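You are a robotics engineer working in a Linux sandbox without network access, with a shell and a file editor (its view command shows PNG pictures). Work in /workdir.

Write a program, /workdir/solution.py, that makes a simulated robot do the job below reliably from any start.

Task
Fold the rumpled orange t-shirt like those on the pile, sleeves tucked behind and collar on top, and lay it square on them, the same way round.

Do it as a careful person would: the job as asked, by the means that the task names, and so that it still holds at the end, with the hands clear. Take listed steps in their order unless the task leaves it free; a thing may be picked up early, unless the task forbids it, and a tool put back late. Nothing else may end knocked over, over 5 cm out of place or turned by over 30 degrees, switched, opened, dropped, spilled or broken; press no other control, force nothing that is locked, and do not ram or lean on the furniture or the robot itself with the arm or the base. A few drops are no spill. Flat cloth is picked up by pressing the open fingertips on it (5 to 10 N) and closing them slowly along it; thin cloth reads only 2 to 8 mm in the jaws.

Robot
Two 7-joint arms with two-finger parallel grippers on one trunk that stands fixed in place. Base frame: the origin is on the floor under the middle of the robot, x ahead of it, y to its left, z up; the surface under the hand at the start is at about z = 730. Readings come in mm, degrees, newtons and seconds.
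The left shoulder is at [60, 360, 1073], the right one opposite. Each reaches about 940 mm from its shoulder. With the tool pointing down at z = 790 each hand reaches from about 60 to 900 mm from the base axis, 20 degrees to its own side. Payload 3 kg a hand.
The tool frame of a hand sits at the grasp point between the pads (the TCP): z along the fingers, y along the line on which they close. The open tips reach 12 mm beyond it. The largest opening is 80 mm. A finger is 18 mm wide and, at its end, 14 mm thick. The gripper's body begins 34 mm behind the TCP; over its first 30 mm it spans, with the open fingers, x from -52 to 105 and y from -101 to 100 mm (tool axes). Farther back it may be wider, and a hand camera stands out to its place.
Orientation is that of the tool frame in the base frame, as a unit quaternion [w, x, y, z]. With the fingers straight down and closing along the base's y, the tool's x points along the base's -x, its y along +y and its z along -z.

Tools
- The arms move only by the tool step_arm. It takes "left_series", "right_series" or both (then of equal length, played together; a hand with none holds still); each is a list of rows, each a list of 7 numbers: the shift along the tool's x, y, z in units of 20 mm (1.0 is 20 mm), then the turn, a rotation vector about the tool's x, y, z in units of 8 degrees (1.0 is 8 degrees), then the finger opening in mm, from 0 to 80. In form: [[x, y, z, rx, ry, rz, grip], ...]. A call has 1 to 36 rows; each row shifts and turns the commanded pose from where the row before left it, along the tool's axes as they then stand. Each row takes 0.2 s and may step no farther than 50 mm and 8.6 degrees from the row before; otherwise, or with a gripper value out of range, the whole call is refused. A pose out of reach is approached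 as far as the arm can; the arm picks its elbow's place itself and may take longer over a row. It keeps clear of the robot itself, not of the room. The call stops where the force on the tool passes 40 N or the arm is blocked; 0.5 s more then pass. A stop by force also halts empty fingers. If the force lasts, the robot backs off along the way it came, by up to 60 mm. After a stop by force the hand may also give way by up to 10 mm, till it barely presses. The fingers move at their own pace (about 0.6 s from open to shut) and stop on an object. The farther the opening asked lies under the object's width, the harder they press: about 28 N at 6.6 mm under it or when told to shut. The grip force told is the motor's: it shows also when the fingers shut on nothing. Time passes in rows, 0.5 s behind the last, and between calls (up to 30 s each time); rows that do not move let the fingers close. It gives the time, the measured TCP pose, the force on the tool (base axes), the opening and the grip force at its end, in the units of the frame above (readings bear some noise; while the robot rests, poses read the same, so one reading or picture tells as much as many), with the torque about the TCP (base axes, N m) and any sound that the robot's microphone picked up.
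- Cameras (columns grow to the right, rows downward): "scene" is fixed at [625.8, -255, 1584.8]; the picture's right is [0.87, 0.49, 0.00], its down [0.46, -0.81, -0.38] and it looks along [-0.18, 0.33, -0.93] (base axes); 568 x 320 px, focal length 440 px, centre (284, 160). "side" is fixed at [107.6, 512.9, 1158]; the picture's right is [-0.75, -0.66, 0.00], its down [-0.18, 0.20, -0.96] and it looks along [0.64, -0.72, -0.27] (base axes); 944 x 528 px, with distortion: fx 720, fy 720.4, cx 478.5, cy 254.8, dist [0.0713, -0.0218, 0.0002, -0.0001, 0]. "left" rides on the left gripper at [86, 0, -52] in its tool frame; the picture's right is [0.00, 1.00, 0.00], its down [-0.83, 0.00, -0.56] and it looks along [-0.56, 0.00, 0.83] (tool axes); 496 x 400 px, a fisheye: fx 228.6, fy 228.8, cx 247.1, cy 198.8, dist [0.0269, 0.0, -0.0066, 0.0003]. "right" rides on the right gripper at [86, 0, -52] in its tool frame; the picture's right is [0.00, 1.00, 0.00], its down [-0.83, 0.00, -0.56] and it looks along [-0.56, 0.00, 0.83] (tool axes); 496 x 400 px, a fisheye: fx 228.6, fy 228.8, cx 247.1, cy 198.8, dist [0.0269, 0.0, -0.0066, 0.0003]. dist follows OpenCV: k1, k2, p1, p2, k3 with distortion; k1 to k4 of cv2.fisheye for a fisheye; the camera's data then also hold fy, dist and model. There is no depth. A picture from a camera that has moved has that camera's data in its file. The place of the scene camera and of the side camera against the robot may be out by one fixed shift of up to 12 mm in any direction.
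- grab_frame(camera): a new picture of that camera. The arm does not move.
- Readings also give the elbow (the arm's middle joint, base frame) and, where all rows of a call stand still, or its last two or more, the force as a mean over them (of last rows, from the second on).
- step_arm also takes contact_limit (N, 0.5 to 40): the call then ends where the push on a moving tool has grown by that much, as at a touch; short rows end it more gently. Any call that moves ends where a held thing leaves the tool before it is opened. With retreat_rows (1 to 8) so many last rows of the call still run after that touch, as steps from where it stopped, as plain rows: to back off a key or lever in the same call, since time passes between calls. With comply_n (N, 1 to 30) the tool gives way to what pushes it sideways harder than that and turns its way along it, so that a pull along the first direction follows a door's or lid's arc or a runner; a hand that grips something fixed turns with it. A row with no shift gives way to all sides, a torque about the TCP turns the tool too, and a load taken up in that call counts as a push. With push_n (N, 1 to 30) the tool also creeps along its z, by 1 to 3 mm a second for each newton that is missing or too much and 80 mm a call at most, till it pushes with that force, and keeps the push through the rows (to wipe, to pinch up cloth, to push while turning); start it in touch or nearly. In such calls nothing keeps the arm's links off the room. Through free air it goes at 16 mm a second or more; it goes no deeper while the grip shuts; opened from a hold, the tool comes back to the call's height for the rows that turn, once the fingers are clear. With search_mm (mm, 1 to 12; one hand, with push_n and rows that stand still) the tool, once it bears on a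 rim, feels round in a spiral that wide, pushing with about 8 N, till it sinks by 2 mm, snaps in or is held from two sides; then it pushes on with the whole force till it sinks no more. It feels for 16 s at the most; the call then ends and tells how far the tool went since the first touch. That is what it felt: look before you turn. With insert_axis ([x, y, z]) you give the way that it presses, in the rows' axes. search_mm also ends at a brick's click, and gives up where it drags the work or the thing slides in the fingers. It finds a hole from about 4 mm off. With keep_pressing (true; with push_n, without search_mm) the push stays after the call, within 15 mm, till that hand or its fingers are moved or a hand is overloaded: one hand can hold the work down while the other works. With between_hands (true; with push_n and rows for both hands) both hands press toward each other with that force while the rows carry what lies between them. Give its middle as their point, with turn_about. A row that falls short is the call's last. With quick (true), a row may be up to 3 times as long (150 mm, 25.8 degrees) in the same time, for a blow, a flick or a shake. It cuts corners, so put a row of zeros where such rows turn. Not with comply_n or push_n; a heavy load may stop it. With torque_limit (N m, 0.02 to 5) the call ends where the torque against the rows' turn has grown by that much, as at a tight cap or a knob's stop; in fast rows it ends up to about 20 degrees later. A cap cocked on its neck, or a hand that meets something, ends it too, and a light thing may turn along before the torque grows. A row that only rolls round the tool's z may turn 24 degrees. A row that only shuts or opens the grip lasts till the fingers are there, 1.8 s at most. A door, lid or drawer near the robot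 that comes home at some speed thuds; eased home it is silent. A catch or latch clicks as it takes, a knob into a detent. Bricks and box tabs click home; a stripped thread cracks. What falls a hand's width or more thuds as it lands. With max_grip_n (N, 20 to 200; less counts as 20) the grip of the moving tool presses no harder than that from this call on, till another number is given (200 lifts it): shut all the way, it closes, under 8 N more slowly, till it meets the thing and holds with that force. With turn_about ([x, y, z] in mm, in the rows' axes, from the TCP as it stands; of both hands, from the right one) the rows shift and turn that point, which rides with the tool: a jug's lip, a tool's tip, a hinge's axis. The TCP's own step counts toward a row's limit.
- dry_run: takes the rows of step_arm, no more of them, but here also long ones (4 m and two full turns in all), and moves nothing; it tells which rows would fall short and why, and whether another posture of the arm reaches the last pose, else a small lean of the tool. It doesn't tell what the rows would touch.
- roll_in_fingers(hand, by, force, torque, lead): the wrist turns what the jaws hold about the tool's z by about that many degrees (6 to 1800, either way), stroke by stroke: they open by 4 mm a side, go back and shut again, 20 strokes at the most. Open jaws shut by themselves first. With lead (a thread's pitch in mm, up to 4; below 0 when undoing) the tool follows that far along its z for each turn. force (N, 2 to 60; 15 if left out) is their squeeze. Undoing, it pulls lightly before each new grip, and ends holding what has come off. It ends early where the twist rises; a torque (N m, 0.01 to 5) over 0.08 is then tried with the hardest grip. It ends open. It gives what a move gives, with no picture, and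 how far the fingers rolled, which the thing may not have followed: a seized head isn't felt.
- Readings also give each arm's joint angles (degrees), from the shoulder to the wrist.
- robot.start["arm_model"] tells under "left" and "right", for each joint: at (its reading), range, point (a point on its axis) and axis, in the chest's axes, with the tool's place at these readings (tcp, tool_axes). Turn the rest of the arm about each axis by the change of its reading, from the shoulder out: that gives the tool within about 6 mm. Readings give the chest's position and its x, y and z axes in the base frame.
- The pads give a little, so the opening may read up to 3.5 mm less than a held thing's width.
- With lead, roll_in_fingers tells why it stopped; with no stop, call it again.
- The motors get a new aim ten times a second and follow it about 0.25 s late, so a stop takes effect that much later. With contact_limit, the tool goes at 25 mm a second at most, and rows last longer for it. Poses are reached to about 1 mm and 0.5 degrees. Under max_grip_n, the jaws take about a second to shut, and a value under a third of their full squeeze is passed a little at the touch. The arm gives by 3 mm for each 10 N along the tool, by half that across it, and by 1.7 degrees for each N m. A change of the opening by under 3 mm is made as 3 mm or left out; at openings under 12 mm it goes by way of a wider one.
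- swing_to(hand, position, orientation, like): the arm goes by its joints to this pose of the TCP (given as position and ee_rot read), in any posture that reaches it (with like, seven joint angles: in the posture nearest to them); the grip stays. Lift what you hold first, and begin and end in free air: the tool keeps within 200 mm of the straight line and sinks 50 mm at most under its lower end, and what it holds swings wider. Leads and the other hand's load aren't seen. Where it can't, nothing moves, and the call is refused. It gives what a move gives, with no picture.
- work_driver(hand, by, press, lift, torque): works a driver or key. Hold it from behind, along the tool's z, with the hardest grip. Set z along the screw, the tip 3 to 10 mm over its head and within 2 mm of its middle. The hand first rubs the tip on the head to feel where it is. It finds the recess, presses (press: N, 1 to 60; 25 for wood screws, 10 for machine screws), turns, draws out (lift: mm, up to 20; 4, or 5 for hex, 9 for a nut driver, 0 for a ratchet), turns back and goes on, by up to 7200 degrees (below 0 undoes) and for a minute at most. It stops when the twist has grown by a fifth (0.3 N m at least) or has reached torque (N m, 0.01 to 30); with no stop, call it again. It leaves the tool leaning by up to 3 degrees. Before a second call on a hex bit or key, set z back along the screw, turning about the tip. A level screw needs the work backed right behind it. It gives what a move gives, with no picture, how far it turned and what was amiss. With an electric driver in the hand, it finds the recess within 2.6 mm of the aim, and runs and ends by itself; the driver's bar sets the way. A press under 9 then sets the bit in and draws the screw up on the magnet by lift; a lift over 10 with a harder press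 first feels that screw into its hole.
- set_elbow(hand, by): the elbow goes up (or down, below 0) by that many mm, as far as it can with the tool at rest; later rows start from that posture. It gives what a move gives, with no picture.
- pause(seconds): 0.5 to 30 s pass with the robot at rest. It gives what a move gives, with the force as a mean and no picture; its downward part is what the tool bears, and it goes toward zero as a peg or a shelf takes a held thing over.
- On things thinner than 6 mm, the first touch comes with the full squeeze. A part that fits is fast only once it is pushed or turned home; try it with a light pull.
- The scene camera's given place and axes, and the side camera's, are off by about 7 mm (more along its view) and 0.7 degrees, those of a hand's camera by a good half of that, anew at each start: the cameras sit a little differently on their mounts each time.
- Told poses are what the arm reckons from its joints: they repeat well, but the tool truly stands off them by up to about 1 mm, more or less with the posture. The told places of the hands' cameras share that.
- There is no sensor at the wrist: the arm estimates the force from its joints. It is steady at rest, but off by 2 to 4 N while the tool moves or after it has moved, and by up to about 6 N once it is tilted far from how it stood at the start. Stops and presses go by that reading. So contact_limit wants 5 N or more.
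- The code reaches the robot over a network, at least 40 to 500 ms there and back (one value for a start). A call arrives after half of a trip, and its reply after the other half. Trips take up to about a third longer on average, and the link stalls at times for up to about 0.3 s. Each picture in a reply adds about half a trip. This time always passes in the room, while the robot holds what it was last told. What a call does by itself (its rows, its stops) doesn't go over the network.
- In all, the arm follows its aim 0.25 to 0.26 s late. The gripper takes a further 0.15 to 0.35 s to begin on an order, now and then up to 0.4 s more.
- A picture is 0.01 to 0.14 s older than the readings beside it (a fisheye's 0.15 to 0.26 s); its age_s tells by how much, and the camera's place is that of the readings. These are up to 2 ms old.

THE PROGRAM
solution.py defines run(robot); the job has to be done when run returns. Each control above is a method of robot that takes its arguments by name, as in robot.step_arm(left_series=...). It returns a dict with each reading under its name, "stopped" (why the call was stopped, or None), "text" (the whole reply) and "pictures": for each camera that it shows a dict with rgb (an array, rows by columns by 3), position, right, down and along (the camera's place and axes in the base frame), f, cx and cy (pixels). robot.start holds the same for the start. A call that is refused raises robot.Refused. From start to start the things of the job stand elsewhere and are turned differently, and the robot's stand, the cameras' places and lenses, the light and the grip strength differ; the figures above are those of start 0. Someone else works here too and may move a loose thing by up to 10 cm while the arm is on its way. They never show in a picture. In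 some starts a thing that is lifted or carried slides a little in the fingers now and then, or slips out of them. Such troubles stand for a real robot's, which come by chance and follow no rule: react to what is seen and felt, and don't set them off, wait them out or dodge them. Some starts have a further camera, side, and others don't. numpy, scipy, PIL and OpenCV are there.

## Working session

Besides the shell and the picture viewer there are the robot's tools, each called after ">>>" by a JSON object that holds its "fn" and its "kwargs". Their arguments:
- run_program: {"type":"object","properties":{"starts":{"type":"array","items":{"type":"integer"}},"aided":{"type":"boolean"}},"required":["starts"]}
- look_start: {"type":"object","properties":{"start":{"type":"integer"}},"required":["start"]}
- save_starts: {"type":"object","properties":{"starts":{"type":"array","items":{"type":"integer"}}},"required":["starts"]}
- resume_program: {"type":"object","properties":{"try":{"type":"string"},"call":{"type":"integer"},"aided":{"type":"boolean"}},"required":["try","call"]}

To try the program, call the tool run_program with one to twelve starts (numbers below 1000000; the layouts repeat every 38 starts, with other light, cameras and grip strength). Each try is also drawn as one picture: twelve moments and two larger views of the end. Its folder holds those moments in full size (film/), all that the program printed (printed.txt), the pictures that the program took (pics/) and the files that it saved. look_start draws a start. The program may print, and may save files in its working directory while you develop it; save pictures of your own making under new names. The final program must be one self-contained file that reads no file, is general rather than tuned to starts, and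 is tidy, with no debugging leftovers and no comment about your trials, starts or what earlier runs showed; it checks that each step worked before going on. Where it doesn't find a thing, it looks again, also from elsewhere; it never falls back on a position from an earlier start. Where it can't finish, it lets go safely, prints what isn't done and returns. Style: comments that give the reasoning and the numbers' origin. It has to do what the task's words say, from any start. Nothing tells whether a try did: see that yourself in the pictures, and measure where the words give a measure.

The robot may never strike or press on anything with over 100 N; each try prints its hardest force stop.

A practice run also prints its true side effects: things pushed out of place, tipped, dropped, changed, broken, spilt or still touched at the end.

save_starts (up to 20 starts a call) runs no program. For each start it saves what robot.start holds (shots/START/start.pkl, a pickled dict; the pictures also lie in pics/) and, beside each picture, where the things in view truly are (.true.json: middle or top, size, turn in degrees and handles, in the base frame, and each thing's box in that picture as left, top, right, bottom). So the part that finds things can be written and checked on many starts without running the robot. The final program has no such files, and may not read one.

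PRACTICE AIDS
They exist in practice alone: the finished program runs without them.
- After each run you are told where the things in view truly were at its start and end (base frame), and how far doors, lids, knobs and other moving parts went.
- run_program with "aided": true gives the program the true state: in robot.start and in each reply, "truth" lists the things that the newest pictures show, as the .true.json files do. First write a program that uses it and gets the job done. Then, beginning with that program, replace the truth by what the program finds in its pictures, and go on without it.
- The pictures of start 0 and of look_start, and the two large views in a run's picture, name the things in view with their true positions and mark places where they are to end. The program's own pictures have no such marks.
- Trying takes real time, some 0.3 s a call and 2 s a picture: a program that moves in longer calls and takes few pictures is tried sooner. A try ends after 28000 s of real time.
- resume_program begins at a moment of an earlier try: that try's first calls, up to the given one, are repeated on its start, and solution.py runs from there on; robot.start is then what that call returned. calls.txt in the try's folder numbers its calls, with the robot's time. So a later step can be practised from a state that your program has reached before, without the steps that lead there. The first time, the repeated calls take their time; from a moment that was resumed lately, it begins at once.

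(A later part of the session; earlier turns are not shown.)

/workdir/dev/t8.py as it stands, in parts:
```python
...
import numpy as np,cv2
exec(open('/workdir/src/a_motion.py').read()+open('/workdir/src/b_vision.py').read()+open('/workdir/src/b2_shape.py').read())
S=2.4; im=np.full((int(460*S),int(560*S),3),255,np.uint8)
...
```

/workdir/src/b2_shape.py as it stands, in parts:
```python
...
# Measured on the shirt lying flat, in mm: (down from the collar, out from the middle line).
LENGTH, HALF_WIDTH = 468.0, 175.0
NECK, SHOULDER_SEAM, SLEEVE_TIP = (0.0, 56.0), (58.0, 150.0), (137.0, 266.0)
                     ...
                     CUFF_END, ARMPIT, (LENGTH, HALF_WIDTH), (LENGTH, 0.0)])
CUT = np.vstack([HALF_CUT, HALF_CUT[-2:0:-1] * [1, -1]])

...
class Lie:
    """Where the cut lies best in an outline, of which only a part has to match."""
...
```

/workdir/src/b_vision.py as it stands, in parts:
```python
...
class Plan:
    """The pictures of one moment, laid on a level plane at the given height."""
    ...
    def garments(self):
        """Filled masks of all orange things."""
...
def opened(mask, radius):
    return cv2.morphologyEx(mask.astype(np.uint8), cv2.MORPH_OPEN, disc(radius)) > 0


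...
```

View /workdir/view/a.jpg

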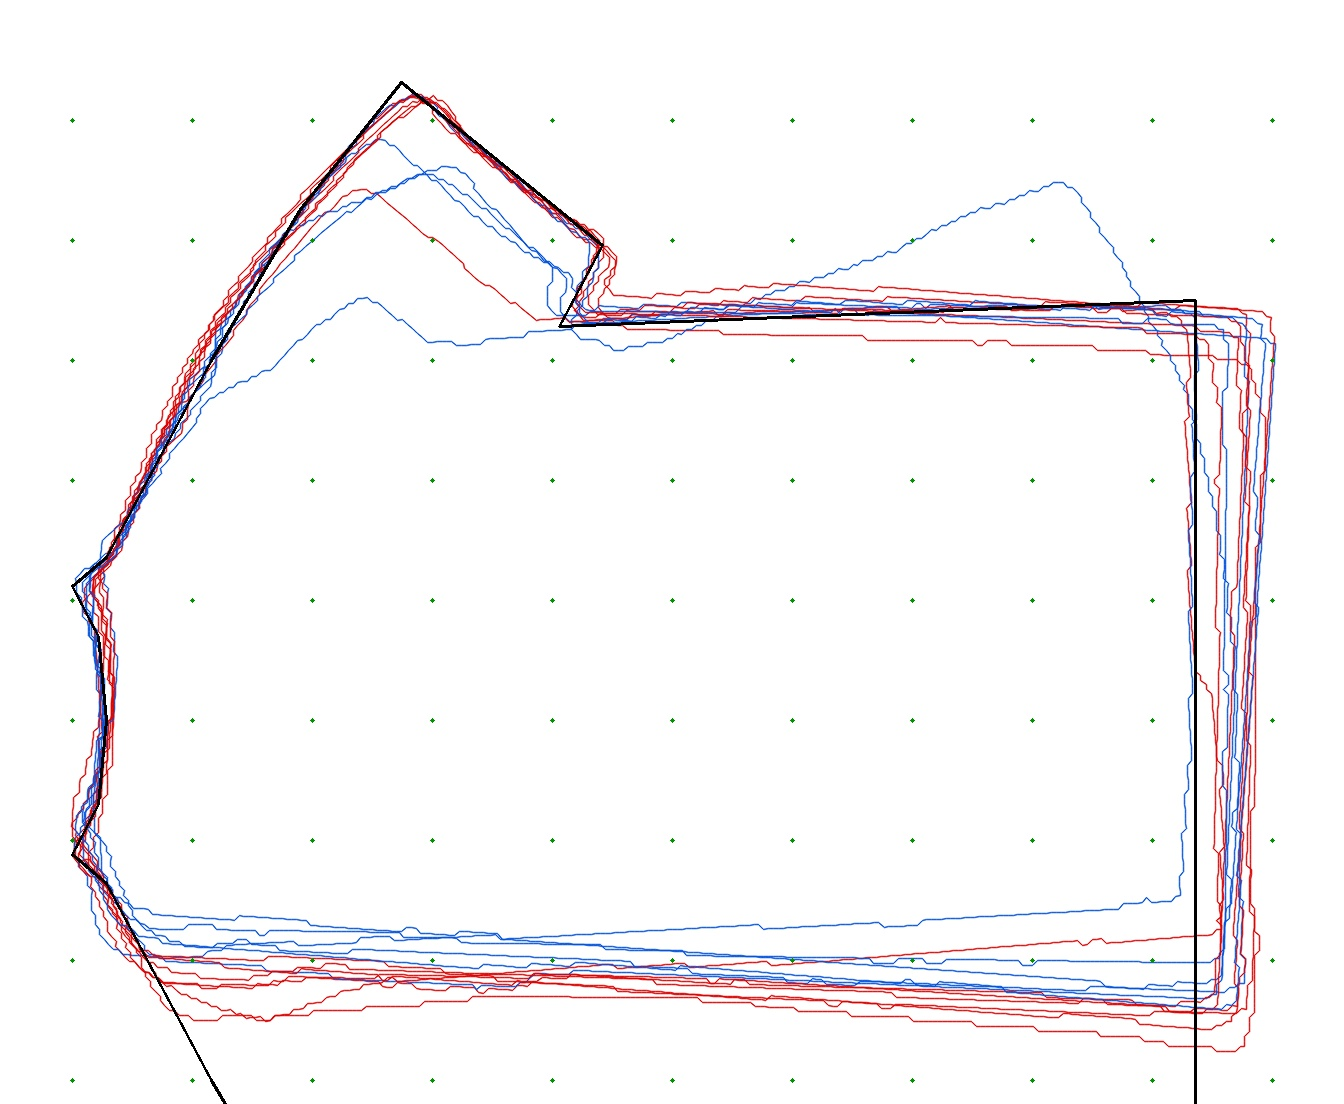

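```bash
cd /workdir && for n in 1 3 6 7 10 11 13 16 26 28; do echo == $n; grep -B1 "^Traceback" runs/010_start$n/log.txt | head -1 | cut -c1-640; done; sed -n 1,32p runs/010_start3/log.txt | cut -c1-200
```

```text
== 1
#63 [988s t=170.1] step 16  | l [682,-108,856] F[0,0,0] w35.7 q[55,56,-30,72,46,53,-164] | r [495,-189,848] F[0,0,-1] w36.3 q[-2,12,27,149,46,7,-27]  left hand out of reach, approached as far as the arm can: row 15 (row 15: the arm would meet the other arm; short by 12.0 mm and 0.0 degrees)
== 3
#50 [969s t=127.7] step 10  | l [432,185,968] F[1,0,-1] w80.0 q[140,49,-108,154,56,48,-102] | r [417,-229,936] F[-3,0,1] w80.0 q[-43,9,76,138,145,-33,-210]  right hand out of reach, approached as far as the arm can: row 6 (row 6: joint 6, 7 at its end (1 is at the shoulder); short by 35.0 mm and 3.0 degrees)
== 6
#33 [612s t=79.2] step 10  | l [569,126,826] F[2,1,-1] w36.0 q[56,29,-30,124,26,32,-77] | r [598,-289,822] F[-2,0,0] w35.7 q[44,29,-34,127,30,32,-109] stopped in row 10 (left hand): the force on the tool passed its limit at 40 N (the readings are from after the stop); the commanded pose is now the measured one
== 7
#63 [935s t=136.0] step 16  | l [621,-99,865] F[-1,0,0] w35.6 q[164,-94,-90,87,-90,76,-106] | r [444,-193,848] F[0,-2,-1] w36.4 q[111,35,-80,152,92,40,-50]  left hand out of reach, approached as far as the arm can: row 15 (row 15: joint 1 at its end (1 is at the shoulder); short by 26.0 mm and 0.0 degrees)
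== 10
#26 [535s t=62.0] step 24  | l [800,249,1132] F[-1,0,0] w3.1 q[10,41,-2,49,1,88,-82] | r [799,-150,1162] F[-1,0,0] w3.4 q[15,40,-12,52,38,84,-87] stopped in row 21 (left hand): the force on the tool passed its limit at 47 N (the readings are from after the stop); the commanded pose is now the measured one
== 11
#65 [978s t=132.8] step 5  | l [762,-80,775] F[1,0,3] w35.7 q[7,98,86,43,-102,71,-123] | r [554,-78,767] F[1,-2,0] w36.4 q[83,50,-45,122,78,24,-26]  left hand out of reach, approached as far as the arm can: row 4 (row 4: the arm would meet the other arm; short by 7.0 mm and 3.0 degrees)
== 13
#40 [835s t=101.7] step 10  | l [424,150,967] F[0,0,-2] w80.0 q[147,40,-109,153,46,42,-90] | r [408,-270,929] F[1,-1,0] w80.0 q[-62,12,92,142,139,-33,-209]  right hand out of reach, approached as far as the arm can: row 6 (row 6: joint 6, 7 at its end (1 is at the shoulder); short by 41.0 mm and 2.0 degrees)
== 16
#64 [928s t=159.2] step 5  | l [622,-242,773] F[2,0,0] w35.9 q[35,76,27,48,-42,52,-115] | r [437,-240,766] F[0,0,0] w35.6 q[107,-66,-113,152,-116,53,84]  left hand out of reach, approached as far as the arm can: row 4 (row 4: the arm would meet the other arm; short by 8.0 mm and 3.0 degrees)
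== 26
#33 [639s t=78.9] step 10  | l [592,346,826] F[-1,-2,3] w36.2 q[15,22,-12,131,10,27,-85] | r [629,-79,822] F[1,1,-2] w36.2 q[48,37,-22,107,20,40,-88] stopped in row 10 (left hand): the force on the tool passed its limit at 40 N (the readings are from after the stop); the commanded pose is now the measured one
== 28
#26 [534s t=65.4] step 24  | l [800,370,1134] F[-1,-1,1] w4.0 q[0,39,-2,52,2,88,-91] | r [806,-22,1160] F[-1,1,0] w4.2 q[17,46,4,45,28,72,-78] stopped in row 21 (left hand): the force on the tool passed its limit at 40 N (the readings are from after the stop); the commanded pose is now the measured one
start 3 /workdir/runs/010_start3
#1 [1s t=1.7] step 5  | l [480,190,1220] F[0,0,-1] w80.0 q[15,-16,5,114,3,87,20] | r [480,-330,1220] F[-2,-1,0] w80.0 q[0,-22,4,118,2,88,3] 
#2 pic left corners=[[671,-71,733],[567,66,738],[423,-91,735],[532,-215,760]] top_z=810 own_corners=[[493,-95,736],[528,-54,732],[554,-117,731],[578,61,737]] lies_open=0.2 neck=[598,-53,732]
#4 [6s t=5.5] step 12  | l [500,200,1200] F[0,1,0] w80.0 q[24,-16,-2,116,-5,81,-67] | r [499,-199,1200] F[-3,0,-1] w80.0 q[17,-16,5,116,-4,81,-68] 
near 285.0 pile [ 584. -419.] 18.4 left -279 basket 170.0 yc -9 xn 370
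#7 [14s t=9.0] step 6  | r [448,-450,1149] F[-2,-1,-1] w80.0 q[6,-30,-14,136,-12,73,-93] 
#8 [19s t=12.1] step 12  | l [561,42,756] F[1,0,1] w44.0 q[30,38,3,115,-4,27,-68] 
#9 [27s t=13.2] step 2  | l [562,41,746] F[1,-1,2] w44.0 q[30,40,3,115,-4,25,-68] 
#10 [50s t=15.8] step 4 {'push_n': 7.0} | l [562,40,746] F[1,0,7] w3.4 q[30,40,3,114,-4,26,-68] 
pinched {'left': 3.4}
#11 [102s t=21.3] step 24  | l [466,-150,1327] F[0,0,-1] w3.4 q[49,26,5,46,-2,104,52] 
#12 [197s t=25.4] step 16  | l [464,330,1019] F[1,0,0] w3.4 q[28,-23,-24,149,-11,53,13] | r [464,-90,1060] F[-2,0,-1] w80.0 q[21,-5,17,124,-11,70,-48] 
#13 pic right corners=[[554,282,827],[439,333,1009],[443,-71,735],[525,-18,732]] top_z=1020 own_corners=[[502,185,739],[443,-71,735],[511,90,731],[439,333,1009]] lies_open=0.36 neck=[486,322,755]
tail [444. -68.] 398
#14 [258s t=29.9] step 17  | r [449,-47,757] F[-4,-2,1] w44.0 q[31,29,6,135,-11,17,60] 
#15 [271s t=31.0] step 2  | r [450,-47,747] F[-4,-1,0] w44.0 q[31,31,6,134,-11,16,60] 
#16 [302s t=33.9] step 4 {'push_n': 7.0} | r [450,-46,744] F[-3,1,6] w3.6 q[31,31,6,134,-11,15,60] 
pinched {'right': 3.6}
#17 [342s t=38.9] step 21  | l [751,267,1130] F[0,1,0] w3.2 q[26,29,-26,72,13,82,-89] | r [749,-222,1127] F[-3,-2,0] w3.6 q[10,28,2,70,-1,81,12] 
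#18 [384s t=42.4] step 14  | l [380,269,800] F[1,1,0] w3.2 q[35,6,-16,166,12,8,-83] | r [380,-225,801] F[-1,-1,0] w3.6 q[16,7,5,164,-6,8,27] 
#19 [400s t=43.6] step 1  | l [380,252,765] F[1,1,0] w3.2 q[28,16,-2,163,28,1,-93] | r [380,-224,779] F[-2,0,0] w3.6 q[18,13,2,163,-9,4,30] 
#20 [419s t=45.2] step 1  | l [380,251,765] F[1,1,0] w50.0 q[29,16,-3,163,29,1,-92] 
#21 [452s t=48.0] step 10  | l [541,110,1130] F[1,1,0] w80.0 q[46,0,-16,109,-9,77,-57] 
#22 pic left corners=[[699,-117,737],[564,212,732],[340,274,736],[344,-221,763]] top_z=783 own_corners=[[530,-49,732],[376,-226,761],[694,-105,731],[350,277,741]] lies_open=0.68 neck=[592,158,732]
diagonal 535 -137 [650.  45.] print 7060.0
#23 [491s t=51.5] step 10  | l [650,44,756] F[1,1,0] w44.0 q[34,48,-6,96,9,36,-114] 
#24 [503s t=52.6] step 2  | l [650,45,746] F[0,0,1] w44.0 q[34,49,-7,96,8,36,-114] 
#25 [581s t=59.0] step 4 {'push_n': 7.0} | l [651,45,745] F[0,-2,7] w4.4 q[34,49,-7,96,9,35,-113] 
pinched {'left': 4.4}
#26 [632s t=64.5] step 24  | l [822,170,1131] F[1,-1,0] w4.0 q[22,47,-18,43,14,83,-80] | r [821,-220,1160] F[1,-2,-2] w3.6 q[7,46,-10,43,38,89,-90] 
#27 pic side corners=[[842,218,951],[807,204,1068],[815,-245,1135],[845,-255,842]] top_z=1174 own_corners=[[829,-255,840],[826,-212,1144],[872,115,995],[794,112,745]] lies_open=0.16 neck=[832,200,1007
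#28 [668s t=69.0] step 17  | l [379,171,758] F[1,0,0] w4.2 q[38,20,-3,158,20,3,-74] | r [366,-220,757] F[-3,1,0] w3.6 q[42,19,-5,160,52,2,-105] 
```

```bash
cd /workdir && cp src/c_job.py dev/c_job_010.py && python3 - <<'E'
import re
s=open('src/b2_shape.py').read()
a=s.index('LENGTH, HALF_WIDTH'); b=s.index('CUT = np.vstack')
s=s[:a]+'''LENGTH, HALF_WIDTH = 488.0, 184.0
NECK, SHOULDER_SEAM, SLEEVE_TIP = (2.0, 57.0), (50.0, 150.0), (134.0, 267.0)
CUFF_END, ARMPIT = (217.0, 204.0), (204.0, 176.0)
HALF_CUT = np.array([(16.0, 0.0), (13.0, 35.0), NECK, (12.0, 68.0), SHOULDER_SEAM, (88.0, 215.0), SLEEVE_TIP,
                     CUFF_END, ARMPIT, (LENGTH, HALF_WIDTH), (LENGTH, 0.0)])
'''+s[b:]
open('src/b2_shape.py','w').write(s)
E
python3 dev/t8.py 'runs/010_start*/d*.pkl'; cat > dev/t9.py <<'E'
import sys,glob,pickle
import numpy as np,cv2
exec(open('/workdir/src/a_motion.py').read()+open('/workdir/src/b_vision.py').read()+open('/workdir/src/b2_shape.py').read())
for f in sorted(glob.glob(sys.argv[1])):
    plan=Plan(pickle.load(open(f,'rb')),736.); g=plan.garments(); m=opened(max(g,key=area),5)
    lie=Lie(m); print(f[-26:],round(lie.score),round(lie.angle,1),lie.origin.round())
E
python3 dev/t9.py 'runs/010_start*/d*diag.pkl'; grep -h "^diagonal" runs/010_start{0,10,1,11,13,16,2,26,28,3,6,7}/log.txt
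```

```text
runs/010_start0/d06_laid.pkl 574 -80.1 [   3. -185.] [496. 268.] False
runs/010_start0/d08_turned.pkl 632 -90.1 [   2. -134.] [494. 263.] True
runs/010_start0/d10_turned.pkl 508 -88.9 [   7. -101.] [492. 265.] False
runs/010_start1/d06_laid.pkl 598 -85.4 [   8. -150.] [495. 266.] False
runs/010_start1/d08_turned.pkl 644 -87.7 [   2. -110.] [491. 265.] True
runs/010_start1/d10_turned.pkl 519 -85.5 [   1. -106.] [497. 263.] False
runs/010_start11/d06_laid.pkl 397 -90.4 [  -0. -131.] [479. 237.] False
uns/010_start11/d08_turned.pkl 394 -96.7 [   1. -124.] [481. 224.] True
uns/010_start11/d10_turned.pkl 315 56.4 [   1. -264.] [465. 186.] False
runs/010_start13/d06_laid.pkl 536 -86.2 [   9. -146.] [484. 267.] False
runs/010_start16/d06_laid.pkl 546 -84.5 [   6. -158.] [494. 269.] False
uns/010_start16/d08_turned.pkl 646 -89.3 [   4. -110.] [494. 264.] True
uns/010_start16/d10_turned.pkl 582 -88.0 [  6. -97.] [496. 265.] False
runs/010_start2/d06_laid.pkl 469 -84.1 [   9. -145.] [490. 268.] False
runs/010_start2/d08_turned.pkl 649 -89.2 [   3. -109.] [486. 264.] True
runs/010_start2/d10_turned.pkl 466 -88.4 [  9. -87.] [489. 246.] False
runs/010_start26/d06_laid.pkl 558 -81.1 [   4. -158.] [500. 266.] False
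runs/010_start3/d06_laid.pkl 536 -82.1 [   6. -167.] [487. 269.] False
runs/010_start3/d08_turned.pkl 634 -90.3 [   5. -110.] [483. 264.] True
runs/010_start6/d06_laid.pkl 563 -85.6 [   2. -161.] [489. 252.] False
runs/010_start7/d06_laid.pkl 534 -80.9 [   3. -154.] [498. 257.] False
runs/010_start7/d08_turned.pkl 565 -86.8 [  -1. -118.] [496. 261.] True
runs/010_start7/d10_turned.pkl 419 -85.3 [   0. -110.] [497. 242.] False
ns/010_start0/d04_diag.pkl 613 -130.1 [593. 215.]
ns/010_start1/d04_diag.pkl 675 -140.4 [707. 275.]
s/010_start10/d04_diag.pkl 595 -132.4 [571. 256.]
s/010_start11/d04_diag.pkl 647 -138.5 [740. 332.]
s/010_start13/d04_diag.pkl 615 -136.0 [586. 136.]
s/010_start16/d04_diag.pkl 625 -132.8 [620. 195.]
ns/010_start2/d04_diag.pkl 661 -137.3 [680. 408.]
s/010_start26/d04_diag.pkl 634 -136.9 [598. 340.]
s/010_start28/d04_diag.pkl 626 -137.7 [626. 373.]
ns/010_start3/d04_diag.pkl 623 -135.7 [599. 169.]
ns/010_start6/d04_diag.pkl 662 -137.6 [591. 130.]
ns/010_start7/d04_diag.pkl 683 -137.6 [655. 286.]
diagonal 622 -130 [652.  98.] print 3304.0
diagonal 605 -132 [625. 137.] print 4984.0
diagonal 582 -142 [751. 145.] print 7584.0
diagonal 633 -138 [782. 207.] print 7220.0
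diagonal 523 -136 [634.  13.] print 7400.0
diagonal 551 -133 [674.  76.] print 4652.0
diagonal 592 -137 [725. 285.] print 6552.0
diagonal 549 -138 [650. 212.] print 7000.0
diagonal 594 -137 [669. 249.] print 7480.0
diagonal 535 -137 [650.  45.] print 7060.0
diagonal 639 -139 [640.   2.] print 7444.0
diagonal 599 -138 [698. 163.] print 7156.0
```

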